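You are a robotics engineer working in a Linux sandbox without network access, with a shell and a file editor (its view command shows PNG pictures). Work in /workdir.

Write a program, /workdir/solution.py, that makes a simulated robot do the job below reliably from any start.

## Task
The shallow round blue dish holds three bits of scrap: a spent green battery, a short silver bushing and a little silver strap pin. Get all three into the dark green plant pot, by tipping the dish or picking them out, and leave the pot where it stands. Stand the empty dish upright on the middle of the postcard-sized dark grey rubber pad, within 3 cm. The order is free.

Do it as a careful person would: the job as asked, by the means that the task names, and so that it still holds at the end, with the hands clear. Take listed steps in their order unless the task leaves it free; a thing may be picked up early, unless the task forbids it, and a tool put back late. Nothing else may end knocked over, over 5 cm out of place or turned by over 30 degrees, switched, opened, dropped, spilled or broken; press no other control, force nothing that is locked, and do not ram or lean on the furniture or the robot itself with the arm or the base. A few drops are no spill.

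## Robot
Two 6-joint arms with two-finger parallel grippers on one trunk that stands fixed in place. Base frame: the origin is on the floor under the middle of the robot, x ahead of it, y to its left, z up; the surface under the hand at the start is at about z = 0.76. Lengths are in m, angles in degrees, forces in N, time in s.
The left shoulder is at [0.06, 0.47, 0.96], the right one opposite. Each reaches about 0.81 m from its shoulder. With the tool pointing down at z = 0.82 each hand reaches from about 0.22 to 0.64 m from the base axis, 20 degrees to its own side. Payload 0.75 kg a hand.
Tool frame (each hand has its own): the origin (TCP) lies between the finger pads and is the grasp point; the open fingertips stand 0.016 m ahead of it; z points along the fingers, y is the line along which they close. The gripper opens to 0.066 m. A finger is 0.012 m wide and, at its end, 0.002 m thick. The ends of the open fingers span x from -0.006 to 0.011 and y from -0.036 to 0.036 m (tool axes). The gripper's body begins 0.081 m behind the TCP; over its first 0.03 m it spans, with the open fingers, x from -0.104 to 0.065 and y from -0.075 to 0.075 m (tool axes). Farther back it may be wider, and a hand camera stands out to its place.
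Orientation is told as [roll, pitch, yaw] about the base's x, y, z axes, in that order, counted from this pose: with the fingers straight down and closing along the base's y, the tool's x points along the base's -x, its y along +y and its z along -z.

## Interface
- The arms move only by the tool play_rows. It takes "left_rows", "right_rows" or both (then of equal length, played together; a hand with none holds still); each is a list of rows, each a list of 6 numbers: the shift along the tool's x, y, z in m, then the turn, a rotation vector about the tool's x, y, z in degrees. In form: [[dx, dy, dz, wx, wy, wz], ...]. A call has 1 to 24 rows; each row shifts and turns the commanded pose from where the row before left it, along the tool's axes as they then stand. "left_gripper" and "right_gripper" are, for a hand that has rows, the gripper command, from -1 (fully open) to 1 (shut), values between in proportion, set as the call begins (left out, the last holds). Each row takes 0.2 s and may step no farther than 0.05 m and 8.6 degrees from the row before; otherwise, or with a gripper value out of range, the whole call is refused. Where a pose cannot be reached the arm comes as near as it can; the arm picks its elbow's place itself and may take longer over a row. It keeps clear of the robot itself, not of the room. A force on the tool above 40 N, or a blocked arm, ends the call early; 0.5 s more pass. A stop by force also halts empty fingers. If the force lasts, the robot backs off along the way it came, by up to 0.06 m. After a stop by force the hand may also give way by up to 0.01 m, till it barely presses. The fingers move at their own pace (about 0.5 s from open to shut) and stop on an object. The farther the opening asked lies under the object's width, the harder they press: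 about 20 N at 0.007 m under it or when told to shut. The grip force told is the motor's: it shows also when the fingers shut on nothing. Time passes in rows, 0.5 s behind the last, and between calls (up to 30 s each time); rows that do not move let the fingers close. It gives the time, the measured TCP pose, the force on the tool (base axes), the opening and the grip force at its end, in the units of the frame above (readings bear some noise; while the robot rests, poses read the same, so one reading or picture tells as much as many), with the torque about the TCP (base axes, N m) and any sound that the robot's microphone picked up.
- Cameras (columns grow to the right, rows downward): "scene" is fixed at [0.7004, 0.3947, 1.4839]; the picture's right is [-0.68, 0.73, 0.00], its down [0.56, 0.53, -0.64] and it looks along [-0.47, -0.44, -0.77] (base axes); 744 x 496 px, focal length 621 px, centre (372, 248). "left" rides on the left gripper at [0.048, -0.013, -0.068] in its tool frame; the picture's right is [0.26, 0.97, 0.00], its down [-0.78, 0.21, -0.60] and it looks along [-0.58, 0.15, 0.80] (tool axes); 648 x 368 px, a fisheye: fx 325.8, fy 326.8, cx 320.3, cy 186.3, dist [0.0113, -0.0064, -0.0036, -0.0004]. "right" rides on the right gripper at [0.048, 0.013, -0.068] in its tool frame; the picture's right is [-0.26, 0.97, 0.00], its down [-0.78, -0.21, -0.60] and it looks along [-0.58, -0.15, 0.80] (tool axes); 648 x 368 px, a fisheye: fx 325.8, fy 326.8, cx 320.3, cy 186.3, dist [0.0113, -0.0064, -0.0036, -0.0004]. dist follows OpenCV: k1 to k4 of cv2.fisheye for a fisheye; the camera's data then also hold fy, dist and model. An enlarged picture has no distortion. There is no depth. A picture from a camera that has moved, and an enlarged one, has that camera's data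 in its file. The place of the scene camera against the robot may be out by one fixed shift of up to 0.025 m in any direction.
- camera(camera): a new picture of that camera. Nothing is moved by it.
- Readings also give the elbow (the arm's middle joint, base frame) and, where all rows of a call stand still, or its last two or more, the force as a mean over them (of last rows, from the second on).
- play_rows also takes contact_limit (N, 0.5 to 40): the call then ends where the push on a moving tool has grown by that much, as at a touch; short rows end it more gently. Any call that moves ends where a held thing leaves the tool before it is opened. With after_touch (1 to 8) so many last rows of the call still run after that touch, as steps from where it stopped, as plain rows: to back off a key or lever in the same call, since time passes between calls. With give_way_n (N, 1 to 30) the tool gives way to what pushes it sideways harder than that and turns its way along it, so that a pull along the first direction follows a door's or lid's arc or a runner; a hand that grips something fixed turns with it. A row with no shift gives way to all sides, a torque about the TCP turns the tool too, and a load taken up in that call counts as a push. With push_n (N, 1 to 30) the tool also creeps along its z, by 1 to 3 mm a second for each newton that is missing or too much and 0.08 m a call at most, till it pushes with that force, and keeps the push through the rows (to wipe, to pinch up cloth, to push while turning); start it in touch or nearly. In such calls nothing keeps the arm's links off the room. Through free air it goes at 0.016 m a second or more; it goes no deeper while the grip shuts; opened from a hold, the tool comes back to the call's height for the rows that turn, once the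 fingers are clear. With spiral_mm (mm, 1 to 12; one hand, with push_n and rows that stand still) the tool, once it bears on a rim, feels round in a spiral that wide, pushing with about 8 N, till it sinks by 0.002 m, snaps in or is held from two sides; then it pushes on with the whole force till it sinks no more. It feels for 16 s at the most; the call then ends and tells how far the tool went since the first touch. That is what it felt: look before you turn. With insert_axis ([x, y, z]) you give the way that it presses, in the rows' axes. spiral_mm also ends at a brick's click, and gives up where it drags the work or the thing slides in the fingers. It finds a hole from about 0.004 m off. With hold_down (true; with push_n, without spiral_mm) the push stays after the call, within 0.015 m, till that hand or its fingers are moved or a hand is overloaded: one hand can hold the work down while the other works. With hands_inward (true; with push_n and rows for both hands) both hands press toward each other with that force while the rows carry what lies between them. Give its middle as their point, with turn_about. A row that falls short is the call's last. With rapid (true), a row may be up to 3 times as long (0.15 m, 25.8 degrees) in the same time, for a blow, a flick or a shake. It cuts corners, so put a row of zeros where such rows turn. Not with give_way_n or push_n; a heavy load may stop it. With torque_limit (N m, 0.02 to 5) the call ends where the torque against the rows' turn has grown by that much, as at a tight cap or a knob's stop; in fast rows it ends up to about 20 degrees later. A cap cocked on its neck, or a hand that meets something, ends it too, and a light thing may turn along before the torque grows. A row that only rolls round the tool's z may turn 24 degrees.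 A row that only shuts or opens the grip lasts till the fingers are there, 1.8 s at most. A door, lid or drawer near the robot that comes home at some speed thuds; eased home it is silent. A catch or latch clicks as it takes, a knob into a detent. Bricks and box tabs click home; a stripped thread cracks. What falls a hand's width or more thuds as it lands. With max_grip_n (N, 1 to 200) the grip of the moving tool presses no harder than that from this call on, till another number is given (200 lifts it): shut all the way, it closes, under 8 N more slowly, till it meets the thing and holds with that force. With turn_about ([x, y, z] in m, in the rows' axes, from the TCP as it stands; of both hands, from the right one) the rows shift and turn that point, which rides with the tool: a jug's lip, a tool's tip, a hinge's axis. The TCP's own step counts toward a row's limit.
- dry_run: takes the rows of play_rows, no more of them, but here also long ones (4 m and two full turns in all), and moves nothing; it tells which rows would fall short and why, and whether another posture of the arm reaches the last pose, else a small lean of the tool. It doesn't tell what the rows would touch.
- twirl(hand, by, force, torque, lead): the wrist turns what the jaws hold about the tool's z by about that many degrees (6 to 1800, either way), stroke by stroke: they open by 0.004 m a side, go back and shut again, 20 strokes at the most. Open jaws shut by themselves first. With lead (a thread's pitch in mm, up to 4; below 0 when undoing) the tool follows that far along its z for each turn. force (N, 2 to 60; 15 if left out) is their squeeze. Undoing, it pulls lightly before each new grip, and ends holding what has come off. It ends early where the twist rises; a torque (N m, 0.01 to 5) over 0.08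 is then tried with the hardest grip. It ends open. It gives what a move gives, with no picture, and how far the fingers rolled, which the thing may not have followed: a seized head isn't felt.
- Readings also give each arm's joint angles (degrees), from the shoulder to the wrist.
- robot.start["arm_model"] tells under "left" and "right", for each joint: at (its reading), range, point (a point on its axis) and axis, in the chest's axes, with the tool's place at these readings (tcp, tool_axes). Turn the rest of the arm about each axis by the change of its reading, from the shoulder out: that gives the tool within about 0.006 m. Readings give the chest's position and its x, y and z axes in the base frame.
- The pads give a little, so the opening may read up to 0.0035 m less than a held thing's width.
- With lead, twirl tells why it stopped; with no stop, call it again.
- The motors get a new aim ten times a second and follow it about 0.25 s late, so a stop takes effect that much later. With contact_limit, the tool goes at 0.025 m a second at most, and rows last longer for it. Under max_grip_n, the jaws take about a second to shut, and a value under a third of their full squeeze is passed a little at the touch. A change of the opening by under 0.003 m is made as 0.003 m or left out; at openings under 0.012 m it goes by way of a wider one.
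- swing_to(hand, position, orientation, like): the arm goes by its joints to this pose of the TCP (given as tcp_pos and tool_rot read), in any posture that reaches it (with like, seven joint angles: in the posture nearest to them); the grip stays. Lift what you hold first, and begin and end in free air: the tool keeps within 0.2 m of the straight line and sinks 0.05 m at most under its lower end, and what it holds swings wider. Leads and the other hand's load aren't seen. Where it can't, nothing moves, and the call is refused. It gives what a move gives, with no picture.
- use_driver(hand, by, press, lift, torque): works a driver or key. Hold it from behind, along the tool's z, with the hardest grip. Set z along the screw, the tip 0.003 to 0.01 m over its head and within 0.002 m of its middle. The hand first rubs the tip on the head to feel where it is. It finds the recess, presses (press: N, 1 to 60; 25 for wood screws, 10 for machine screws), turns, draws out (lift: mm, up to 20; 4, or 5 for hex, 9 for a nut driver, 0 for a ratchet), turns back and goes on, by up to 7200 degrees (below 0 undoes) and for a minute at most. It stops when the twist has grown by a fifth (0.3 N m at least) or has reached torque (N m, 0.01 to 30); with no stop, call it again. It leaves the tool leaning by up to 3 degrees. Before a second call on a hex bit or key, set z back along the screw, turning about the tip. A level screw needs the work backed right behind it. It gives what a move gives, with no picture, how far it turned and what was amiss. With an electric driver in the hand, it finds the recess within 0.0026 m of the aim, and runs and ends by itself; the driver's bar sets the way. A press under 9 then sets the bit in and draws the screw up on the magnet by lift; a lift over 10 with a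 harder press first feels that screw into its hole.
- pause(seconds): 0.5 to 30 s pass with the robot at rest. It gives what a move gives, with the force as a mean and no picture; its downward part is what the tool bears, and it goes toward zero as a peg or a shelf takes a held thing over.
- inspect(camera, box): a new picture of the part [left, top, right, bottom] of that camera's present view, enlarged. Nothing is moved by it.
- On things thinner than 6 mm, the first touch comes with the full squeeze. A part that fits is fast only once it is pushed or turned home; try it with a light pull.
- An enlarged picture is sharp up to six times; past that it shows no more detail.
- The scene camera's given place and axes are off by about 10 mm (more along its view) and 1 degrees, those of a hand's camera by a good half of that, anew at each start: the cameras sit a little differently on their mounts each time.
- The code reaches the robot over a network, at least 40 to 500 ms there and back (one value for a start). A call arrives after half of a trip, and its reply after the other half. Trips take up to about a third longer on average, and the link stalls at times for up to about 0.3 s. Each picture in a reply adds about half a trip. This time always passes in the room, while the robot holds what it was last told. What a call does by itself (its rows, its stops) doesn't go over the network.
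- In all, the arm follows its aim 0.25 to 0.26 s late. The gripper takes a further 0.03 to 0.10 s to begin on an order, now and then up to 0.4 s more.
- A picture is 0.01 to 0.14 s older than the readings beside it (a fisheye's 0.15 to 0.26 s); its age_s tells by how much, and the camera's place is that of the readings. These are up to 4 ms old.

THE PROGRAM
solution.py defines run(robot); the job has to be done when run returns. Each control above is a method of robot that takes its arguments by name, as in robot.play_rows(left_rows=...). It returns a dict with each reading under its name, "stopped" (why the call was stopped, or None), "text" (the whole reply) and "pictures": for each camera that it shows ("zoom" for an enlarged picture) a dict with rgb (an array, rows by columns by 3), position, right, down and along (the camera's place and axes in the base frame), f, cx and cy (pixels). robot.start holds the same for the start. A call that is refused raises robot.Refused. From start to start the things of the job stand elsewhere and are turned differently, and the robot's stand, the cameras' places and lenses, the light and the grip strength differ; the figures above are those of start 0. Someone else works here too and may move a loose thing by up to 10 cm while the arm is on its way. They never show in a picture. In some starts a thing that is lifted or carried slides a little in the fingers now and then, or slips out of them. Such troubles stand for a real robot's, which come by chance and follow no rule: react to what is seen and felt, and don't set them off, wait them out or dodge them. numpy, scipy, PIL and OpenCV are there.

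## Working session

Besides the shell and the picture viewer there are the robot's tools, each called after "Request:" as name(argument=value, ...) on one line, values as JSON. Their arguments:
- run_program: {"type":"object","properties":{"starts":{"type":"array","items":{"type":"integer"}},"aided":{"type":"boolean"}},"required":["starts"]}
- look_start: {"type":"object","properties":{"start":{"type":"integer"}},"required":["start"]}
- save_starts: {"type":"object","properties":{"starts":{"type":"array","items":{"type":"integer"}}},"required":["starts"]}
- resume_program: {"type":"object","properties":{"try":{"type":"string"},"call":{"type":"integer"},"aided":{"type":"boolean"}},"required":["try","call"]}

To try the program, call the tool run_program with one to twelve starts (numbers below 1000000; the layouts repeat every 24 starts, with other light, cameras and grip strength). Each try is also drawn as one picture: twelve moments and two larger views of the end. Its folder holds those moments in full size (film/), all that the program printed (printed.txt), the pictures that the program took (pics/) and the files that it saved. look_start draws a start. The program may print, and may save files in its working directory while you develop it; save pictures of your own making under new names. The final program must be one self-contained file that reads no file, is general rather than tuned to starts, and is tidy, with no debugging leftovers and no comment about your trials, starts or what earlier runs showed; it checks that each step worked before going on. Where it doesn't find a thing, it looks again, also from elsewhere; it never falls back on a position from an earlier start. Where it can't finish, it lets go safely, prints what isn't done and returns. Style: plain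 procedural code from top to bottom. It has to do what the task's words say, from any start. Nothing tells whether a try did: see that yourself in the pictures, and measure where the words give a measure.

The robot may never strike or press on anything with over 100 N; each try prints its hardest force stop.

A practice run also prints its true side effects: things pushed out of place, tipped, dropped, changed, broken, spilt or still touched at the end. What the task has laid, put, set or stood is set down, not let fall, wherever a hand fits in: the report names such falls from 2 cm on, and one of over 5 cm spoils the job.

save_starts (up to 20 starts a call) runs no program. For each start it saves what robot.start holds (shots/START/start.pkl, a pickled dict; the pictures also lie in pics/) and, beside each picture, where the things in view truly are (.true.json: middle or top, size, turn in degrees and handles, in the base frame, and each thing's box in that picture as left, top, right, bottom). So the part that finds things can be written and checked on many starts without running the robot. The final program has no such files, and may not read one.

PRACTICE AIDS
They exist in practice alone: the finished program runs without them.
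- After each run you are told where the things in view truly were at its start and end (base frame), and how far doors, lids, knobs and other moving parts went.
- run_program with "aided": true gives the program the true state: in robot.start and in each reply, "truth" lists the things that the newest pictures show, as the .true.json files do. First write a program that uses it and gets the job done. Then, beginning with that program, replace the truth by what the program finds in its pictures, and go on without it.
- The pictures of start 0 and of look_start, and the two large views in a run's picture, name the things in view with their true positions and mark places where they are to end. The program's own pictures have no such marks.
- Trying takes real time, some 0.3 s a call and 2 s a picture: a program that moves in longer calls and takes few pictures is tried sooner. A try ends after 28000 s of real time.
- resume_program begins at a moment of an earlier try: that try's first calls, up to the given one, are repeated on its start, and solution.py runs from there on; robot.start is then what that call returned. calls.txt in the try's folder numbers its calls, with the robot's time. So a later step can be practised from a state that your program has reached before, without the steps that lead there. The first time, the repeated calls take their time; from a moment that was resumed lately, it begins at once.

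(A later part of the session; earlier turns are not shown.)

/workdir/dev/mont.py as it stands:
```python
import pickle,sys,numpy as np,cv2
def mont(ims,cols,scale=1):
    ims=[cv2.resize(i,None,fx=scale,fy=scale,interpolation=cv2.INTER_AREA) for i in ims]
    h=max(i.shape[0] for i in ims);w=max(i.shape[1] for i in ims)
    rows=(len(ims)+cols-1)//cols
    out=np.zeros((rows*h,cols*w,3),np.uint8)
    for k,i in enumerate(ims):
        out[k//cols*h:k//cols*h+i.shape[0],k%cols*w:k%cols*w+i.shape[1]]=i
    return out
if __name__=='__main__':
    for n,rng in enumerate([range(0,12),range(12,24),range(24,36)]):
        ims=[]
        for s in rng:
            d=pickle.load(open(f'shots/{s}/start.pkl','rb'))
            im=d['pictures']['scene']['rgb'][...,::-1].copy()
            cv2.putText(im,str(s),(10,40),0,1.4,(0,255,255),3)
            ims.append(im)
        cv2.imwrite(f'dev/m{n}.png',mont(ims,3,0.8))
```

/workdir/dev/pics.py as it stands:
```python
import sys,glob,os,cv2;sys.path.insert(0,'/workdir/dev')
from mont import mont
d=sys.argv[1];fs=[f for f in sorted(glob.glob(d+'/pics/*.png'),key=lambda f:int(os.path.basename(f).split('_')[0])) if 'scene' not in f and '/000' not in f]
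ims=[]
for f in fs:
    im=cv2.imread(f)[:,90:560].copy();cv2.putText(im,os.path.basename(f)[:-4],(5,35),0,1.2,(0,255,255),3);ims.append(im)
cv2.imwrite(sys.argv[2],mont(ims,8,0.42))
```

```bash
cd /workdir && sed -n 800,1160p solution.py
```

```text
def handiest(bench, cost_for):
    """The arm that has it easiest: (cost, arm). The other one gets out of its way."""
    cost, arm = cheapest([(cost_for(arm), arm) for arm in bench["arms"]])
    for other in bench["arms"]:
        if other is not arm:
            park(other)
    return cost, arm


# ---------------------------------------------------------------- taking the bits to the pot

def plan_pick(hand, bit, others, pot, dish=None):
    """Tool axes across a bit's length, with the fingers clear of other bits and the dish's wall: (cost, axes)."""
    length, lie = np.linalg.norm(bit["half"]), bearing(bit["half"])
    fingertips = np.array(list(product((-0.006, 0.0, 0.006), (-1, 1), [0.0]))) * [1, PICK_OPENING / 2 + 0.002, 1]
    obstacles = [other["place"] + part * other["half"] for other in others for part in np.linspace(-1, 1, 7)]
    options = []
    for heading in lie + np.arange(0, 360, 10):
        fingers = bit["place"] + fingertips @ about_z(heading).T
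        gaps = [min((apart(fingers, point).min() for point in obstacles), default=1.0) - BIT_RADIUS - 0.002,
                1.0 if dish is None else DISH_FLOOR_RADIUS + 0.002 - apart(fingers, dish).max()]
        cost = np.sum((np.maximum(0.005 - np.array(gaps), 0) / 0.003) ** 2)
        cost += (length * np.sin(np.radians(heading - lie)) / 0.003) ** 2
        cost += 0.3 * (1 - np.cos(np.radians(heading - bearing(bit["place"] - SHOULDER[hand]))))
        options.append((cost, heading))
    least = cheapest(options)[0]
    # A battery that lands on its end kicks the pot aside, so it is taken with the hand pitched as for letting go.
    best_pitch, leeway = (28, 36) if length > 2 * BIT_RADIUS else (4, 18)
    leaning = []
    for (cost, heading), pitch, roll in product(options, range(-24, 31, 6), (-10, -5, 0, 5, 10)):
        if cost < least + 6:
            axes = tool_axes(heading, pitch, roll)
            cost += awkwardness(hand, (bit["place"], axes), PICK_OPENING, pot)
            leaning.append((cost + ((pitch - best_pitch) / leeway) ** 2 + (roll / 8) ** 2, axes))
    return cheapest(leaning)


def choose_bit(arm, bits, dish, pot):
    """The bit to take next, and the tool axes for it. A long one is preferred, since it hems in the others."""
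    options = []
    for bit in bits:
        cost, axes = plan_pick(arm["hand"], bit, [other for other in bits if other is not bit], pot, dish)
        options.append((cost - 100 * np.linalg.norm(bit["half"]), bit, axes))
    return cheapest(options)[1:]


def plan_release(arm, pot):
    """How high over the pot's rim and with which tool axes to let go: (cost, height, axes)."""
    options = []
    for height in (0.0, 0.01, 0.02, 0.03):
        cost, axes = view_axes(arm, pot + (height + 0.02) * UP, pot)
        options.append((cost + 20 * height, height, axes))
    return cheapest(options)


def fetch_cost(arm, bit, pot):
    """How hard it is for the arm to take the bit to the pot."""
    return plan_pick(arm["hand"], bit, [], pot)[0] + plan_release(arm, pot)[0]


def pinch_bit(arm, tip, axes):
    """Goes down the last stretch and shuts the fingers. True if they hold something thicker than the dish's wall."""
    if move(arm, tip, axes, 0.008, touching=True):
        set_opening(arm, 0.0)
    return holding(arm) and arm["opening"] > 0.005


def let_go(arm):
    """Opens the fingers and draws them back till they are higher than the pot."""
    set_opening(arm, PICK_OPENING)
    tip, axes = arm["pose"]
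    if tip[2] < CLEAR_Z - 0.01:
        move(arm, tip + (CLEAR_Z - tip[2]) * rise_of(axes))


def pick_from_dish(arm, dish, bit, axes):
    """Picks up a bit, steering by the dish's rim, as the fingers hide the bit itself. True if it is held."""
    offset = np.append((bit["place"] - dish)[:2], PICK_HEIGHT - DISH_DEPTH)
    set_opening(arm, PICK_OPENING)
    if not travel(arm, (dish + offset + 0.04 * UP, axes), VIEW_Z):
        return False
    dish = home_in(arm, finder("dish"), dish, [offset + 0.04 * UP, offset + 0.024 * UP], axes, 0.002)
    return dish is not None and pinch_bit(arm, dish + offset, axes)


def strays_below(arm, bench, spot, zone):
    """Looks down on a spot on the bench, from clear of the dish and the pot, and gives the bits in the zone."""
    things = dish_and_pot(bench, bench["offset"])
    tip = np.append(spot[:2], VIEW_Z)
    for place in things.values():
        tip += about_z(bearing(tip - place)) @ [max(0.085 - apart(tip, place), 0.0), 0.0, 0.0]
    cost, axes = view_axes(arm, tip, things["pot"])
    set_opening(arm, FULL_OPENING)
    return find_strays(look(arm), things, zone, spot[2]) if cost < HOPELESS and travel(arm, (tip, axes)) else []


def pick_from_bench(arm, bench, spot):
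    """Picks up the bit that lies on the bench near the spot, if a closer look bears it out."""
    things = dish_and_pot(bench, bench["offset"])

    def find(pic, near):
        places = [bit["place"] for bit in find_strays(pic, things, zone_around(near, 0.06), near[2])]
        return min(places, key=lambda place: apart(place, near), default=None)

    bits = sorted(strays_below(arm, bench, spot, zone_around(spot, 0.06)), key=lambda bit: apart(bit["place"], spot))
    if not bits:
        return False
    rim = [round_bit(place) for place in things["dish"] + circle(0.038, 36)]
    cost, axes = plan_pick(arm["hand"], bits[0], bits[1:] + rim, things["pot"])
    # The fingers go in and out along their own length, as the pot's rim may overhang the bit.
    rise = rise_of(axes)
    clear = bits[0]["place"] + (CLEAR_Z - TABLE_Z) * rise
    set_opening(arm, PICK_OPENING)
    if cost > HOPELESS or not travel(arm, (clear, axes)):
        return False
    place = home_in(arm, find, bits[0]["place"], [0.05 * rise], axes, 0.005)
    if place is None:
        return False
    # A bit is too small to tell its distance, so the bench's height is felt before the last aim is taken.
    move(arm, place + 0.015 * rise, axes, 0.008)
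    feel_down(arm, place[2] - 0.02)
    corner = np.abs(axes[2, :2]) @ [0.005, PICK_OPENING / 2]
    place = home_in(arm, find, np.append(place[:2], arm["pose"][0][2] - corner), [0.03 * rise], axes, 0.004)
    return place is not None and pinch_bit(arm, place + (corner + 0.001) * UP, axes) and move(arm, clear, axes)


def put_back(arm):
    """Sets what the hand holds down where it was picked up."""
    tip, axes = arm["shut_at"]
    if travel(arm, (tip + (CLEAR_Z - tip[2]) * rise_of(axes), axes)) and move(arm, tip + 0.025 * rise_of(axes), axes):
        move(arm, tip + 0.015 * UP, axes, 0.008)
        feel_down(arm, tip[2] - 0.002)
    let_go(arm)


def off_pot(arm, pot):
    """How far beside the pot's middle a new picture shows the fingertips, or None if it does not show the pot."""
    pot = find_round(look(arm), "pot", pot)[0]
    return None if pot is None else apart(arm["pose"][0], pot)


def drop_in_pot(arm, bench):
    """Carries the held bit to the pot's mouth and lets go. False if the bit got lost or the pot was not reached."""
    for attempt, aside in enumerate((0.0, 0.0, 0.025, -0.025, -0.025)):
        expected = place_of(bench, "pot")
        cost, height, axes = plan_release(arm, expected)
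        if cost > OUT_OF_REACH:
            return False
        # The fingers hide much of a pot that is right under them, so it is looked at from short of it.
        back = rise_of(axes) - UP
        far, near = [up * UP + back * min(up, most / np.linalg.norm(back))
                     for up, most in ((0.06, 0.11), (0.042, 0.05))]
        arrived = travel(arm, (expected + (near if attempt % 2 else far) + aside * axes[:, 1], axes))
        if not holding(arm):
            return False
        pot = find_round(look(arm), "pot", expected)[0] if arrived else None
        if pot is None:
            survey(bench, ["pot"])
            continue
        bench["seen"]["pot"] = pot - bench["offset"]
        pot = home_in(arm, finder("pot"), pot, [near], axes, 0.015) if apart(pot, expected) < 0.035 else None
        if pot is not None and move(arm, pot + near[2] * UP, axes) and move(arm, pot + height * UP, axes, 0.012):
            off = off_pot(arm, pot)
            if holding(arm) and (attempt > 1 if off is None else off < 0.013):
                set_opening(arm, arm["opening"] + 0.014)
                set_opening(arm, FULL_OPENING)
                off = off_pot(arm, pot)
                return off is not None and off < 0.035
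    return False


def deliver(arm, bench, picked):
    """Follows up a pick: counts the bit once it is in the pot, and leaves the hand empty in any case."""
    if not picked:
        let_go(arm)
    elif drop_in_pot(arm, bench):
        bench["in_pot"] += 1
    elif holding(arm):
        put_back(arm)
    else:
        bench["lost_at"] = arm["pose"][0] - bench["offset"]
        let_go(arm)


def suspects(bench, lost_at):
    """Yields places where a stray bit seems to lie: by the scene camera, then by a hand's, from round dish and pot."""
    overview(bench, ["dish", "pot"])
    things, zone = dish_and_pot(bench), zone_around(lost_at, ROLL_REACH)
    for bit in find_strays(scene_picture(bench), things, zone, TABLE_Z):
        yield bit["place"] + bench["offset"]
    spots = np.vstack([place + circle(0.1, 5) for place in things.values()])
    for spot in [lost_at, *sorted(spots, key=lambda spot: apart(spot, lost_at))]:
        spot = np.append(spot[:2], TABLE_Z) + bench["offset"]
        _, arm = handiest(bench, lambda arm: view_axes(arm, np.append(spot[:2], VIEW_Z), place_of(bench, "pot"))[0])
        for bit in strays_below(arm, bench, spot, zone):
            yield bit["place"]


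def fetch_stray(bench):
    """Searches the bench for a missing bit and takes it to the pot. True if one was picked up."""
    tried = []
    for spot in suspects(bench, bench["lost_at"]):
        lay_there_before = find_strays(*bench["first_sight"], zone_around(spot - bench["offset"], 0.04), TABLE_Z)
        if not lay_there_before and sum(apart(spot, other) < 0.025 for other in tried) < 3:
            tried.append(spot)
            cost, arm = handiest(bench, lambda arm: fetch_cost(arm, round_bit(spot), place_of(bench, "pot")))
            picked = cost < 2 * HOPELESS and pick_from_bench(arm, bench, spot)
            deliver(arm, bench, picked)
            if picked:
                return True
    return False


def bring_dish_in(bench):
    """Carries the dish to where one hand reaches both it and the pot: onto the pad, if that will do."""
    dish, pot = place_of(bench, "dish"), place_of(bench, "pot")
    options = []
    for spot in [place_of(bench, "pad")[:2], *product((0.3, 0.4), (-0.08, 0.0, 0.08))]:
        spot = np.append(spot, dish[2])
        cost = min(fetch_cost(arm, round_bit(spot - DISH_DEPTH * UP), pot) for arm in bench["arms"])
        cost += min(plan_carry(hand, dish, spot, pot)[0] for hand in HANDS) + 2 * bool(options)
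        options.append((cost + 100 * (apart(spot, pot) < 0.12 or apart(spot, dish) < 0.03), spot))
    carry_dish(bench, cheapest(options)[1] - bench["offset"])
    overview(bench, ["dish", "pot"])


def glimpse_bit(bench):
    """A bit to choose the hand by: the battery, if the scene camera shows it, else one in the dish's middle."""
    floor = bench["seen"]["dish"] - DISH_DEPTH * UP
    bit = (find_bits(scene_picture(bench), floor, DISH_FLOOR_RADIUS, np.inf) or [round_bit(floor)])[0]
    return {**bit, "place": bit["place"] + bench["offset"]}


def fill_pot(bench):
    """Takes bit after bit to the pot, until the dish shows empty and all are counted or no more can be found."""
    least_glitter, dish_moves = SURE_GLITTER, 0
    for _ in range(4 * BITS):
        bit = glimpse_bit(bench)
        cost, arm = handiest(bench, lambda arm: fetch_cost(arm, bit, place_of(bench, "pot")))
        if cost < AWKWARD or dish_moves > 1:
            dish, pic = view_dish(arm, bench)
            bits = find_bits(pic, dish - DISH_DEPTH * UP, 0.039, least_glitter)[:max(BITS - bench["in_pot"], 1)]
            if not bits:
                if bench["in_pot"] >= BITS or least_glitter == FAINT_GLITTER:
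                    return
                least_glitter = SURE_GLITTER if fetch_stray(bench) else FAINT_GLITTER
                continue
            bit, axes = choose_bit(arm, bits, dish, place_of(bench, "pot"))
            if awkwardness(arm["hand"], (bit["place"], axes), PICK_OPENING, place_of(bench, "pot")) < OUT_OF_REACH:
                deliver(arm, bench, pick_from_dish(arm, dish, bit, axes))
                least_glitter = SURE_GLITTER
                continue
        if dish_moves > 1:
            return
        bring_dish_in(bench)
        dish_moves += 1


# ---------------------------------------------------------------- carrying the dish

def rim_grip(side, flip):
    """A pinch on the dish's wall on the side with this bearing: the fingertips' offset from the dish, and axes."""
    axes = tool_axes(side + 90 * flip, 0.0, flip * DISH_WALL_LEAN)
    return about_z(side) @ [0.0435, 0.0, 0.0] + 0.012 * axes[:, 2], axes


def plan_carry(hand, dish, goal, pot):
    """The best way to take the dish round the pot: (cost, poses from the pinch to the set-down)."""
    parts = np.linspace(0, 1, 9)[:, None]
    across = np.cross(UP, goal - dish) / max(apart(goal, dish), 0.05)
    ways = []
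    for bulge in np.arange(-0.18, 0.19, 0.03):
        way = dish + parts * (goal - dish) + np.sin(np.pi * parts) * bulge * across
        gap = apart(way, pot) - DISH["rings"][0][0] - POT["rings"][0][0]
        wanted = np.minimum(0.045, np.minimum(gap[0] + apart(way, dish) / 3, gap[-1] + apart(way, goal) / 3))
        excess = np.append((wanted - gap) / 0.015, (BASE_FRONT + 0.09 - way[1:-1, 0]) / 0.02)
        ways.append((np.sum(np.maximum(excess, 0) ** 2) + (bulge / 0.12) ** 2, way))
    options = []
    turns = range(-90, 91, 30)
    for (cost, way), first, last, flip in product(sorted(ways, key=lambda way: way[0])[:2], turns, turns, (-1, 1)):
        poses = []
        for place, part in zip(way, parts[:, 0]):
            offset, axes = rim_grip(bearing(place - SHOULDER[hand]) + 180 + first + part * (last - first), flip)
            poses.append((place + offset, axes))
        cost += max(awkwardness(hand, pose, RIM_OPENING, pot) for pose in poses)
        options.append((cost + (first / 120) ** 2 + ((last - first) / 120) ** 2, poses))
    return cheapest(options)


def carry_dish(bench, goal):
    """Pinches the dish's wall, carries the dish low to the goal (as the scene camera sees it) and sets it down."""
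    def plan(arm, dish):
        way = np.append((goal - bench["seen"]["dish"])[:2], 0.0)
        return plan_carry(arm["hand"], dish, dish + way, place_of(bench, "pot"))

    _, arm = handiest(bench, lambda arm: plan(arm, place_of(bench, "dish"))[0])
    dish, _ = view_dish(arm, bench)
    cost, poses = plan(arm, dish)
    offset, axes = poses[0][0] - dish, poses[0][1]
    set_opening(arm, RIM_OPENING)
    if cost > HOPELESS or not travel(arm, (dish + offset - 0.05 * axes[:, 2], axes), VIEW_Z):
        return
    dish = home_in(arm, finder("dish"), dish, [offset - 0.05 * axes[:, 2], offset - 0.025 * axes[:, 2]], axes, 0.002)
    if dish is None or not move(arm, dish + offset, axes, 0.008):
        return
    set_opening(arm, 0.0)
    level = arm["pose"][0][2]
    if holding(arm) and move(arm, arm["pose"][0] + CARRY_HEIGHT * UP, step=0.008):
        shift = dish + offset + CARRY_HEIGHT * UP - poses[0][0]
        poses = [(tip + shift, axes) for tip, axes in poses]
        count = sum(rows_needed(row_between(a, b), 0.02, 5.0) for a, b in zip(poses, poses[1:]))
        stations = eased(count) * (len(poses) - 1.001)
        follow(arm, [steps_between(*poses[int(at):int(at) + 2], [at % 1])[0] for at in stations])
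    if holding(arm):
        move(arm, np.append(arm["pose"][0][:2], level - 0.001), step=0.006, touching=True)
    set_opening(arm, 0.023)
    move(arm, arm["pose"][0] - 0.06 * arm["pose"][1][:, 2], step=0.01)


def dish_on_pad(bench):
    overview(bench, ["dish", "pot", "pad"])
    return apart(bench["seen"]["dish"], bench["seen"]["pad"]) < 0.015


def place_dish(bench):
    """Carries the dish to the pad until it is seen to stand on its middle. True if it does."""
    for _ in range(5):
        if dish_on_pad(bench):
            return True
        carry_dish(bench, bench["seen"]["pad"])
    return dish_on_pad(bench)


# ---------------------------------------------------------------- the job

def run(robot):
    bench = {"robot": robot, "arms": [new_arm(robot, hand) for hand in HANDS], "seen": {}, "offset": np.zeros(3),
             "in_pot": 0}
    placed = False
    try:
        overview(bench, ["dish", "pot", "pad"])
        bench["first_sight"] = prepared(robot.start["pictures"]["scene"]), dish_and_pot(bench)
        bench["lost_at"] = bench["seen"]["dish"]
        # A bit that could not be got at may lie free once the dish has been moved, hence a second round.
        for _ in range(2):
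            if bench["in_pot"] < BITS:
                placed = False
                fill_pot(bench)
                placed = place_dish(bench)
    except (RuntimeError, robot.Refused) as trouble:
        print("Stopped:", trouble)
    for arm in bench["arms"]:
        if holding(arm):
            put_back(arm)
        park(arm)
    if bench["in_pot"] < BITS:
        print(f"Not done: only {bench['in_pot']} of the {BITS} bits are known to be in the pot.")
    if not placed:
        print("Not done: the dish is not known to stand on the middle of the pad.")
```

```bash
cd /workdir && cat dev/t_merge.py; cat dev/h_drop.py; cat dev/h_mix.py; ls runs | tail -8
```

```text
import sys;sys.path.insert(0,'/workdir/dev')
import v as V
from v import *
from multiprocessing import Pool
_fb=V.find_bits;C=[]
def fb(pic,spot,radius,least):
    g=[];_g=V.glitter
    def gl(a,b):
        r=_g(a,b);g.append(float(r[1].max()));return r
    V.glitter=gl;r=_fb(pic,spot,radius,least);V.glitter=_g;C.append((spot,r,g));return r
V.find_bits=fb
def one(f):
    L=pickle.load(open(f,'rb'));out=[]
    for i,e in enumerate(L):
        if e['tag']!='stray' or 'tip' not in e['pic'] or not e['found'] or 'things' not in e: continue
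        T=[t for t in e['truth'] or [] if t['name'] in('tuner bushing','strap pin') and apart(t['centre'],e['found'][0]['place'])<0.025]
        if not T or e['pic']['tip'][2]>0.83: continue
        pic={**prepared(e['pic']),'usable':e['usable'].astype(np.float32)};C.clear()
        r=V.find_strays(pic,e['things'],e['zone'],e['z'])
        if not r: continue
        spot,bits,g=C[0];t=np.array(T[0]['centre'])
        near=[(b,s) for b,s in zip(bits,g) if apart(b['place'],r[0]['place'])<0.022]
        m=np.mean([b['place'] for b,_ in near],0) if near else r[0]['place']
        out.append('%s %3d %-13s z%.3f err %4.1f merged %4.1f'%(f.split('/')[-2],i,T[0]['name'],t[2],apart(r[0]['place'],t)*1e3,apart(m,t)*1e3)+' '+' '.join('%.0fmm/%.2f'%(apart(b['place'],r[0]['place'])*1e3,s) for b,s in zip(bits,g)))
    return out
if __name__=='__main__':
    with Pool(2) as P: print('\n'.join(sum(P.map(one,sorted(glob.glob('/workdir/runs/01[4-7]*/log.pkl')+glob.glob('/workdir/runs/026*/log.pkl'))),[])))

_travel = travel
_D = {"n": 0}
def travel(arm, pose, height=TRAVEL_Z):
    if holding(arm) and arm["opening"] > 0.005 and pose[0][2] > 0.88 and apart(pose[0], arm["pose"][0]) > 0.04 and arm["pose"][0][2] < 0.8:
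        rng = np.random.default_rng(int(arm["robot"].start["pictures"]["scene"]["rgb"].sum()) + 1)
        which, part = rng.integers(0, 3), rng.uniform(0.3, 0.75)
        _D["n"] += 1
        if _D["n"] - 1 == which:
            tip = arm["pose"][0]
            tip = np.append((tip + part * (pose[0] - tip))[:2], TRAVEL_Z)
            _travel(arm, (tip, steps_between(arm["pose"], pose, [part])[0][1]))
            _tr("DROP", arm["opening"], arm["pose"][0])
            set_opening(arm, 0.03); set_opening(arm, 0.0)
            return False
    return _travel(arm, pose, height)

_M = {"n": {}}
def _once(key, which=0):
    _M["n"][key] = _M["n"].get(key, -1) + 1
    return _M["n"][key] == which
def _shove(size=None):
    return about_z(_M["rng"].uniform(0, 360)) @ [size or _M["rng"].uniform(0.04, 0.1), 0, 0]
_run2 = run
def run(robot):
    _M["rng"] = np.random.default_rng(int(robot.start["pictures"]["scene"]["rgb"].sum()))
    _M["mode"] = MODE
    _run2(robot)
_dp = drop_in_pot
def drop_in_pot(arm, bench):
    if "putback" in _M["mode"] and _once("pb", 1):
        _tr("HOOK refuse drop"); travel(arm, (place_of(bench, "pot") + 0.07 * UP, plan_release(arm, place_of(bench, "pot"))[2])); return False
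    if "pot" in _M["mode"]:
        d = _shove(); bench["seen"]["pot"] = bench["seen"]["pot"] + d; _tr("HOOK pot off", d)
    return _dp(arm, bench)
_fc = fetch_cost
def fetch_cost(arm, place, pot):
    if "bring" in _M["mode"] and _M["n"].get("fc", -1) < 1:
        _once("fc"); return 50.0
    return _fc(arm, place, pot)
_vd = view_dish
def view_dish(arm, bench):
    if "dish" in _M["mode"] and _M["rng"].uniform() < 0.5:
        d = _shove(); bench["seen"]["dish"] = bench["seen"]["dish"] + d; _tr("HOOK dish off", d)
    return _vd(arm, bench)
_pd = pick_from_dish
def pick_from_dish(arm, dish, bit, axes):
    if "dish" in _M["mode"] and _once("pd", 1):
        d = _shove(_M["rng"].uniform(0.02, 0.07)); _tr("HOOK pick off", d); return _pd(arm, dish + d, {**bit, "place": bit["place"] + d}, axes)
    return _pd(arm, dish, bit, axes)
_cd = carry_dish
def carry_dish(bench, goal):
    if "pad" in _M["mode"] and _once("cd"):
        d = _shove(_M["rng"].uniform(0.03, 0.07)); d[0] = abs(d[0]); _tr("HOOK pad off", d); goal = goal + d
    return _cd(bench, goal)
_f2 = follow
def follow(arm, poses, touching=False):
    if "slip" in _M["mode"] and holding(arm) and arm["opening"] < 0.005 and apart(poses[0][0], poses[-1][0]) > 0.08 and _once("slip"):
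        _f2(arm, poses[:int(len(poses) * _M["rng"].uniform(0.3, 0.8))]); _tr("HOOK slip")
        set_opening(arm, 0.02); move(arm, arm["pose"][0] + 0.005 * UP); set_opening(arm, 0.0); return False
    return _f2(arm, poses, touching)
025_start85
025_start91
025_start94
025_start95
026_start25
026_start27
026_start29
026_start32
```

```bash
cd /workdir && grep -nE "truth|pickle|open\(|_tr\(" solution.py; awk 'length>120' solution.py | wc -l; python -m pyflakes solution.py 2>&1 | head
```

```text
0
python3.13: No module named pyflakes
```

Request:
run_program(starts=[121,122,123,124,125,126,127,128,129,130,131,132])

```text
start 121: the program ran to its end; ended at 240 s after 117 calls; force stops 0; side effects: none; picture: runs/027_start121/film.png
truly, at the start (base frame, m): aa battery middle [0.512, 0.18, 0.774], turned -90.0 degrees; plant pot middle [0.498, -0.026, 0.803], turned -157.0 degrees; tuner bushing middle [0.484, 0.164, 0.775], turned -90.0 degrees; strap pin middle [0.484, 0.196, 0.772], turned -90.0 degrees; pick dish middle [0.5, 0.18, 0.772], turned -90.0 degrees; parts pad middle [0.299, 0.034, 0.761], turned 120.0 degrees; sanding block middle [0.62, -0.03, 0.773], turned -20.0 degrees; cross screwdriver middle [0.6, -0.26, 0.775], turned -82.0 degrees; buffing cloth middle [0.653, 0.378, 0.763], its own corners [[0.546, 0.474, 0.763], [0.554, 0.278, 0.763], [0.753, 0.285, 0.763], [0.745, 0.482, 0.763]], 100% lying open; flat screwdriver middle [0.655, -0.26, 0.775], turned -86.0 degrees
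truly, at the end (base frame, m): aa battery middle [0.498, -0.03, 0.771], turned -68.0 degrees; plant pot middle [0.498, -0.027, 0.803], turned -157.0 degrees; pick dish middle [0.301, 0.029, 0.774], turned -149.0 degrees; parts pad middle [0.299, 0.034, 0.761], turned 120.0 degrees

start 122: the program ran to its end; ended at 222 s after 119 calls; force stops 0; side effects: none; picture: runs/027_start122/film.png
truly, at the start (base frame, m): aa battery middle [0.462, 0.08, 0.774], turned -90.0 degrees; plant pot middle [0.446, -0.064, 0.803], turned -106.0 degrees; tuner bushing middle [0.434, 0.064, 0.775], turned -90.0 degrees; strap pin middle [0.434, 0.096, 0.772], turned -90.0 degrees; pick dish middle [0.45, 0.08, 0.772], turned -90.0 degrees; parts pad middle [0.29, 0.067, 0.761], turned -139.0 degrees; buffing cloth middle [0.603, 0.278, 0.763], its own corners [[0.496, 0.374, 0.763], [0.504, 0.178, 0.763], [0.703, 0.185, 0.763], [0.695, 0.382, 0.763]], 100% lying open; sanding block middle [0.57, -0.13, 0.773], turned -20.0 degrees
truly, at the end (base frame, m): aa battery middle [0.447, -0.064, 0.771], turned -74.0 degrees; plant pot middle [0.446, -0.065, 0.803], turned -106.0 degrees; tuner bushing middle [0.432, -0.063, 0.769], turned -151.0 degrees; strap pin middle [0.437, -0.083, 0.77], turned 134.0 degrees; pick dish middle [0.291, 0.069, 0.774], turned -133.0 degrees; parts pad middle [0.29, 0.067, 0.761], turned -139.0 degrees; cross screwdriver middle [0.55, -0.36, 0.775], turned -82.0 degrees; flat screwdriver middle [0.605, -0.36, 0.775], turned -86.0 degrees; buffing cloth middle [0.603, 0.278, 0.763], its own corners [[0.496, 0.374, 0.763], [0.504, 0.178, 0.763], [0.703, 0.185, 0.763], [0.695, 0.382, 0.763]], 100% lying open

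start 123: the program ran to its end; ended at 229 s after 117 calls; force stops 0; side effects: none; picture: runs/027_start123/film.png
truly, at the start (base frame, m): aa battery middle [0.512, 0.18, 0.774], turned -90.0 degrees; plant pot middle [0.405, -0.093, 0.803], turned 51.0 degrees; tuner bushing middle [0.484, 0.164, 0.775], turned -90.0 degrees; strap pin middle [0.484, 0.196, 0.772], turned -90.0 degrees; pick dish middle [0.5, 0.18, 0.772], turned -90.0 degrees; parts pad middle [0.316, 0.192, 0.761], turned 178.0 degrees; sanding block middle [0.62, -0.03, 0.773], turned -20.0 degrees; cross screwdriver middle [0.6, -0.26, 0.775], turned -82.0 degrees; buffing cloth middle [0.653, 0.378, 0.763], its own corners [[0.546, 0.474, 0.763], [0.554, 0.278, 0.763], [0.753, 0.285, 0.763], [0.745, 0.482, 0.763]], 100% lying open; flat screwdriver middle [0.655, -0.26, 0.775], turned -86.0 degrees
truly, at the end (base frame, m): aa battery middle [0.399, -0.098, 0.771], turned -78.0 degrees; plant pot middle [0.406, -0.095, 0.803], turned 51.0 degrees; pick dish middle [0.318, 0.199, 0.774], turned -133.0 degrees; parts pad middle [0.316, 0.192, 0.761], turned 178.0 degrees

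start 124: the program ran to its end; ended at 223 s after 119 calls; force stops 0; side effects: none; picture: runs/027_start124/film.png
truly, at the start (base frame, m): aa battery middle [0.462, 0.03, 0.774], turned -90.0 degrees; plant pot middle [0.365, -0.119, 0.803], turned -134.0 degrees; tuner bushing middle [0.434, 0.014, 0.775], turned -90.0 degrees; strap pin middle [0.434, 0.046, 0.772], turned -90.0 degrees; pick dish middle [0.45, 0.03, 0.772], turned -90.0 degrees; parts pad middle [0.304, 0.033, 0.761], turned 176.0 degrees; sanding block middle [0.57, -0.18, 0.773], turned -20.0 degrees; rosewood blank middle [0.67, -0.05, 0.763], turned -87.0 degrees; cross screwdriver middle [0.55, -0.41, 0.775], turned -82.0 degrees
truly, at the end (base frame, m): plant pot middle [0.365, -0.12, 0.803], turned -134.0 degrees; pick dish middle [0.303, 0.039, 0.774], turned -135.0 degrees; parts pad middle [0.304, 0.033, 0.761], turned 176.0 degrees; cross screwdriver middle [0.55, -0.41, 0.775], turned -82.0 degrees; flat screwdriver middle [0.605, -0.41, 0.775], turned -86.0 degrees

start 125: the program ran to its end; ended at 227 s after 118 calls; force stops 0; side effects: none; picture: runs/027_start125/film.png
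truly, at the start (base frame, m): aa battery middle [0.462, 0.13, 0.774], turned -90.0 degrees; plant pot middle [0.42, -0.138, 0.803], turned 167.0 degrees; tuner bushing middle [0.434, 0.114, 0.775], turned -90.0 degrees; strap pin middle [0.434, 0.146, 0.772], turned -90.0 degrees; pick dish middle [0.45, 0.13, 0.772], turned -90.0 degrees; parts pad middle [0.281, 0.002, 0.761], turned 22.0 degrees; buffing cloth middle [0.603, 0.328, 0.763], its own corners [[0.496, 0.424, 0.763], [0.504, 0.228, 0.763], [0.703, 0.235, 0.763], [0.695, 0.432, 0.763]], 100% lying open; sanding block middle [0.57, -0.08, 0.773], turned -20.0 degrees
truly, at the end (base frame, m): aa battery middle [0.425, -0.16, 0.789], turned -108.0 degrees; plant pot middle [0.42, -0.138, 0.803], turned 167.0 degrees; pick dish middle [0.286, 0.001, 0.774], turned -112.0 degrees; parts pad middle [0.281, 0.002, 0.761], turned 22.0 degrees; cross screwdriver middle [0.55, -0.31, 0.775], turned -82.0 degrees; buffing cloth middle [0.603, 0.328, 0.763], its own corners [[0.496, 0.424, 0.763], [0.504, 0.228, 0.763], [0.703, 0.235, 0.763], [0.695, 0.432, 0.763]], 100% lying open; flat screwdriver middle [0.605, -0.31, 0.775], turned -86.0 degrees

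start 126: the program ran to its end; ended at 226 s after 121 calls; force stops 0; side effects: none; picture: runs/027_start126/film.png
truly, at the start (base frame, m): aa battery middle [0.512, 0.18, 0.774], turned -90.0 degrees; plant pot middle [0.446, -0.101, 0.803], turned 122.0 degrees; tuner bushing middle [0.484, 0.164, 0.775], turned -90.0 degrees; strap pin middle [0.484, 0.196, 0.772], turned -90.0 degrees; pick dish middle [0.5, 0.18, 0.772], turned -90.0 degrees; parts pad middle [0.323, 0.17, 0.761], turned 58.0 degrees
truly, at the end (base frame, m): aa battery middle [0.443, -0.106, 0.771], turned -77.0 degrees; plant pot middle [0.446, -0.101, 0.803], turned 122.0 degrees; pick dish middle [0.325, 0.171, 0.774], turned -136.0 degrees; parts pad middle [0.323, 0.17, 0.761], turned 58.0 degrees

start 127: the program ran to its end; ended at 226 s after 119 calls; force stops 0; side effects: none; picture: runs/027_start127/film.png
truly, at the start (base frame, m): aa battery middle [0.512, 0.18, 0.774], turned -90.0 degrees; plant pot middle [0.491, 0.014, 0.803], turned 156.0 degrees; tuner bushing middle [0.484, 0.164, 0.775], turned -90.0 degrees; strap pin middle [0.484, 0.196, 0.772], turned -90.0 degrees; pick dish middle [0.5, 0.18, 0.772], turned -90.0 degrees; parts pad middle [0.369, -0.033, 0.761], turned -76.0 degrees; sanding block middle [0.62, -0.03, 0.773], turned -20.0 degrees
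truly, at the end (base frame, m): aa battery middle [0.482, 0.011, 0.771], turned -88.0 degrees; plant pot middle [0.491, 0.013, 0.803], turned 156.0 degrees; pick dish middle [0.364, -0.032, 0.774], turned -91.0 degrees; parts pad middle [0.369, -0.033, 0.761], turned -76.0 degrees

start 128: the program ran to its end; ended at 255 s after 120 calls; force stops 0; side effects: none; picture: runs/027_start128/film.png
truly, at the start (base frame, m): aa battery middle [0.462, 0.03, 0.774], turned -90.0 degrees; plant pot middle [0.44, -0.135, 0.803], turned -1.0 degrees; tuner bushing middle [0.434, 0.014, 0.775], turned -90.0 degrees; strap pin middle [0.434, 0.046, 0.772], turned -90.0 degrees; pick dish middle [0.45, 0.03, 0.772], turned -90.0 degrees; parts pad middle [0.305, -0.11, 0.761], turned 32.0 degrees; sanding block middle [0.57, -0.18, 0.773], turned -20.0 degrees
truly, at the end (base frame, m): aa battery middle [0.436, -0.133, 0.771], turned -82.0 degrees; plant pot middle [0.44, -0.135, 0.803], turned -1.0 degrees; strap pin middle [0.453, -0.127, 0.769], turned 71.0 degrees; pick dish middle [0.309, -0.108, 0.774], turned -108.0 degrees; parts pad middle [0.305, -0.11, 0.761], turned 32.0 degrees; guitar pick middle [0.531, 0.458, 0.761], turned 60.0 degrees; guitar pick middle [0.533, 0.584, 0.761], turned -40.0 degrees; guitar pick middle [0.559, 0.528, 0.761], turned 10.0 degrees; guitar pick middle [0.548, 0.641, 0.761], turned -90.0 degrees; guitar jack plug middle [0.63, 0.578, 0.767], turned 177.0 degrees

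start 129: the program ran to its end; ended at 237 s after 118 calls; force stops 0; side effects: none; picture: runs/027_start129/film.png
truly, at the start (base frame, m): aa battery middle [0.462, 0.13, 0.774], turned -90.0 degrees; plant pot middle [0.463, -0.124, 0.803], turned -2.0 degrees; tuner bushing middle [0.434, 0.114, 0.775], turned -90.0 degrees; strap pin middle [0.434, 0.146, 0.772], turned -90.0 degrees; pick dish middle [0.45, 0.13, 0.772], turned -90.0 degrees; parts pad middle [0.301, 0.055, 0.761], turned 113.0 degrees; sanding block middle [0.57, -0.08, 0.773], turned -20.0 degrees; cross screwdriver middle [0.55, -0.31, 0.775], turned -82.0 degrees; flat screwdriver middle [0.605, -0.31, 0.775], turned -86.0 degrees; rosewood blank middle [0.67, 0.05, 0.763], turned -87.0 degrees
truly, at the end (base frame, m): aa battery middle [0.467, -0.123, 0.771], turned -64.0 degrees; plant pot middle [0.463, -0.126, 0.803], turned -2.0 degrees; tuner bushing middle [0.456, -0.145, 0.769], turned -4.0 degrees; strap pin middle [0.447, -0.136, 0.77], turned 28.0 degrees; pick dish middle [0.296, 0.039, 0.774], turned -137.0 degrees; parts pad middle [0.301, 0.055, 0.761], turned 113.0 degrees; guitar pick middle [0.531, 0.558, 0.761], turned 60.0 degrees; cross screwdriver middle [0.55, -0.31, 0.775], turned -82.0 degrees; buffing cloth middle [0.603, 0.328, 0.763], its own corners [[0.496, 0.425, 0.763], [0.504, 0.228, 0.763], [0.703, 0.235, 0.763], [0.695, 0.432, 0.763]], 100% lying open; flat screwdriver middle [0.605, -0.31, 0.775], turned -86.0 degrees
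truly, parts that move: polisher switch turns from -24 (shut) to 24 (open) degrees: -24 at the start, -24 to -24 on the way, -24 at the end

start 130: the program ran to its end; ended at 258 s after 121 calls; force stops 0; side effects: none; picture: runs/027_start130/film.png
truly, at the start (base frame, m): aa battery middle [0.462, 0.03, 0.774], turned -90.0 degrees; plant pot middle [0.458, -0.089, 0.803], turned -116.0 degrees; tuner bushing middle [0.434, 0.014, 0.775], turned -90.0 degrees; strap pin middle [0.434, 0.046, 0.772], turned -90.0 degrees; pick dish middle [0.45, 0.03, 0.772], turned -90.0 degrees; parts pad middle [0.312, -0.17, 0.761], turned 103.0 degrees; sanding block middle [0.57, -0.18, 0.773], turned -20.0 degrees; buffing cloth middle [0.603, 0.228, 0.763], its own corners [[0.496, 0.325, 0.763], [0.504, 0.128, 0.763], [0.703, 0.135, 0.763], [0.695, 0.332, 0.763]], 100% lying open; cross screwdriver middle [0.55, -0.41, 0.775], turned -82.0 degrees
truly, at the end (base frame, m): aa battery middle [0.458, -0.093, 0.771], turned -74.0 degrees; plant pot middle [0.458, -0.089, 0.803], turned -116.0 degrees; pick dish middle [0.313, -0.169, 0.774], turned -45.0 degrees; parts pad middle [0.312, -0.17, 0.761], turned 103.0 degrees; cross screwdriver middle [0.55, -0.41, 0.775], turned -82.0 degrees; flat screwdriver middle [0.605, -0.41, 0.775], turned -86.0 degrees

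start 131: the program ran to its end; ended at 238 s after 118 calls; force stops 0; side effects: none; picture: runs/027_start131/film.png
truly, at the start (base frame, m): aa battery middle [0.462, 0.08, 0.774], turned -90.0 degrees; plant pot middle [0.388, -0.112, 0.803], turned -155.0 degrees; tuner bushing middle [0.434, 0.064, 0.775], turned -90.0 degrees; strap pin middle [0.434, 0.096, 0.772], turned -90.0 degrees; pick dish middle [0.45, 0.08, 0.772], turned -90.0 degrees; parts pad middle [0.332, 0.104, 0.761], turned 83.0 degrees; buffing cloth middle [0.603, 0.278, 0.763], its own corners [[0.496, 0.374, 0.763], [0.504, 0.178, 0.763], [0.703, 0.185, 0.763], [0.695, 0.382, 0.763]], 100% lying open; sanding block middle [0.57, -0.13, 0.773], turned -20.0 degrees
truly, at the end (base frame, m): aa battery middle [0.382, -0.114, 0.771], turned -78.0 degrees; plant pot middle [0.389, -0.113, 0.803], turned -155.0 degrees; pick dish middle [0.333, 0.113, 0.774], turned -128.0 degrees; parts pad middle [0.332, 0.104, 0.761], turned 83.0 degrees; cross screwdriver middle [0.55, -0.36, 0.775], turned -82.0 degrees; flat screwdriver middle [0.605, -0.36, 0.775], turned -86.0 degrees; buffing cloth middle [0.603, 0.278, 0.763], its own corners [[0.496, 0.374, 0.763], [0.504, 0.178, 0.763], [0.703, 0.185, 0.763], [0.695, 0.382, 0.763]], 100% lying open

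start 132: the program ran to its end; ended at 232 s after 116 calls; force stops 0; side effects: none; picture: runs/027_start132/film.png
truly, at the start (base frame, m): aa battery middle [0.512, 0.18, 0.774], turned -90.0 degrees; plant pot middle [0.508, -0.071, 0.803], turned -127.0 degrees; tuner bushing middle [0.484, 0.164, 0.775], turned -90.0 degrees; strap pin middle [0.484, 0.196, 0.772], turned -90.0 degrees; pick dish middle [0.5, 0.18, 0.772], turned -90.0 degrees; parts pad middle [0.344, 0.201, 0.761], turned -64.0 degrees; sanding block middle [0.62, -0.03, 0.773], turned -20.0 degrees; cross screwdriver middle [0.6, -0.26, 0.775], turned -82.0 degrees
truly, at the end (base frame, m): plant pot middle [0.508, -0.075, 0.803], turned -127.0 degrees; pick dish middle [0.343, 0.207, 0.774], turned -129.0 degrees; parts pad middle [0.344, 0.201, 0.761], turned -64.0 degrees
truly, parts that move: polisher switch turns from -24 (shut) to 24 (open) degrees: -24 at the start, -24 to -24 on the way, -24 at the end
```

```bash
cd /workdir && cat runs/027*/printed.txt; python dev/chk.py runs/027_start*; cat dev/chk.py
```

```text
# chk.py runs... : last look into the pot, and last scene picture
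import sys,glob,json,os;sys.path.insert(0,'/workdir/dev')
from mont import mont
exec(''.join(open(f).read() for f in sorted(glob.glob('/workdir/src/*.py'))))
A,B=[],[]
for d in sys.argv[1:]:
    fs=sorted(glob.glob(d+'/pics/*.json'),key=lambda f:int(os.path.basename(f).split('_')[0]))
    def load(f):
        p={k:(np.array(v) if k in('position','right','down','along') else v) for k,v in json.load(open(f)).items()}
        p['rgb']=cv2.imread(f[:-5]+'.png')[...,::-1];return p
    sc=load([f for f in fs if 'scene' in f][-1]);pot=find_round(prepared(sc),'pot')[0];dish=find_round(prepared(sc),'dish')[0]
    hs=[load(f) for f in fs if 'scene' not in f and not os.path.basename(f).startswith('000')]
    rel=[]
    for a,b in zip(hs,hs[1:]):
        if np.linalg.norm(a['position']-b['position'])<0.008 and apart(b['position'],pot)<0.115 and b['position'][2]>0.9: rel.append(b)
    p=rel[-1];rim=find_round({**prepared(p),'tip':p['position']},'pot',pot)[0];rim=pot if rim is None else rim
    u=project(p,rim-0.075*UP).round().astype(int)
    im=cv2.getRectSubPix(np.ascontiguousarray(p['rgb'][...,::-1]),(170,170),(float(u[0]),float(u[1])))
    im=(255*(im/255.)**0.55).astype(np.uint8);im=cv2.resize(im,None,fx=2,fy=2,interpolation=cv2.INTER_CUBIC)
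    n=d.split('start')[-1];cv2.putText(im,'%s (%d drops)'%(n,len(rel)),(5,22),0,0.7,(0,255,255),2);A.append(im)
    u=project(sc,np.array([0.4,0.04,0.76]));im=cv2.getRectSubPix(np.ascontiguousarray(sc['rgb'][...,::-1]),(440,340),(float(u[0]),float(u[1])));cv2.putText(im,n,(5,22),0,0.7,(0,255,255),2);B.append(im)
cv2.imwrite('dev/a.png',mont(A,4));cv2.imwrite('dev/b.png',mont(B,4,0.9))
```

View /workdir/dev/a.png

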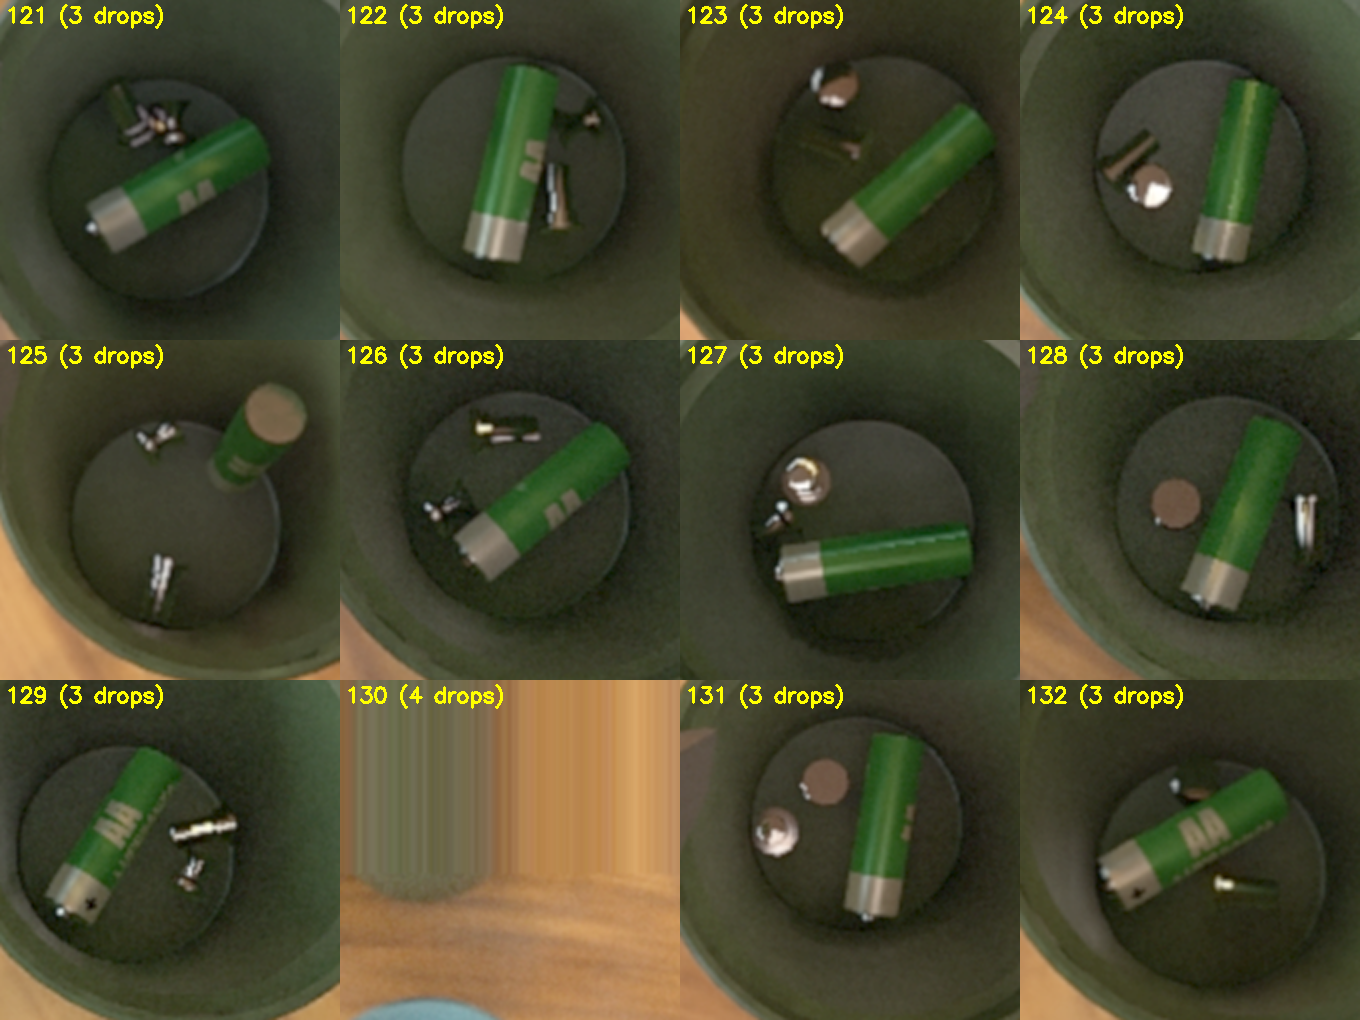

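View /workdir/dev/b.png

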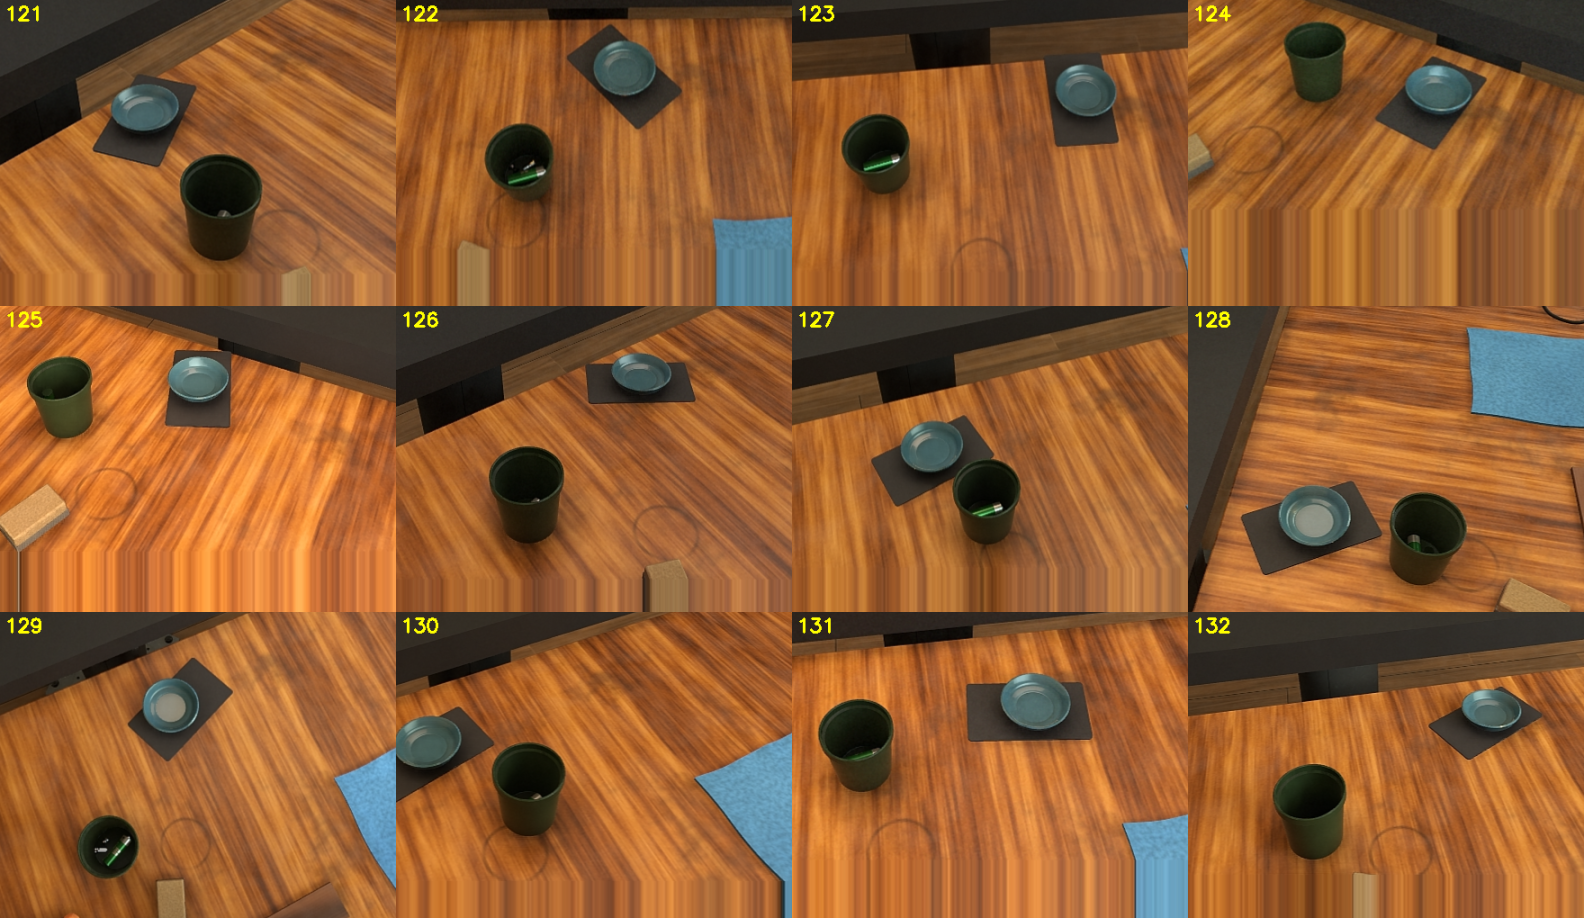

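```bash
cd /workdir && python dev/pics.py runs/027_start130 dev/c.png; ls runs/027_start130/pics/*.png | xargs -n1 basename | tr '\n' ' '; python dev/t_tilt.py runs/027_start*
```

```text
000_left.png 000_right.png 000_scene.png 006_scene.png 007_scene.png 012_left.png 015_left.png 016_scene.png 018_left.png 019_scene.png 024_left.png 026_left.png 033_left.png 036_left.png 039_left.png 043_left.png 044_scene.png 049_left.png 050_scene.png 057_left.png 059_left.png 068_left.png 070_left.png 074_left.png 078_left.png 079_scene.png 084_left.png 085_scene.png 090_left.png 092_left.png 098_left.png 101_left.png 104_left.png 108_left.png 109_scene.png 114_left.png 115_scene.png 120_scene.png 125_left.png 126_scene.png 132_left.png 134_left.png 149_scene.png tilt   7 027_start127  left pick  18 release  25 slide  1.1
tilt  11 027_start122  left pick  24 release  35 slide  0.7
tilt  11 027_start123  left pick  24 release  35 slide  2.7
tilt  11 027_start121  left pick  24 release  35 slide  0.8
tilt  12 027_start124  left pick  24 release  36 slide  0.6
tilt  16 027_start130  left pick  24 release  40 slide  0.5
tilt  16 027_start131  left pick  24 release  40 slide  1.0
tilt  21 027_start126  left pick  24 release  45 slide  0.4
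tilt  27 027_start125  left pick  24 release  50 slide  0.2
tilt  27 027_start132  left pick  24 release  51 slide  3.7
tilt  27 027_start128  left pick  24 release  51 slide  0.4
tilt  33 027_start129  left pick  18 release  50 slide  1.7
```

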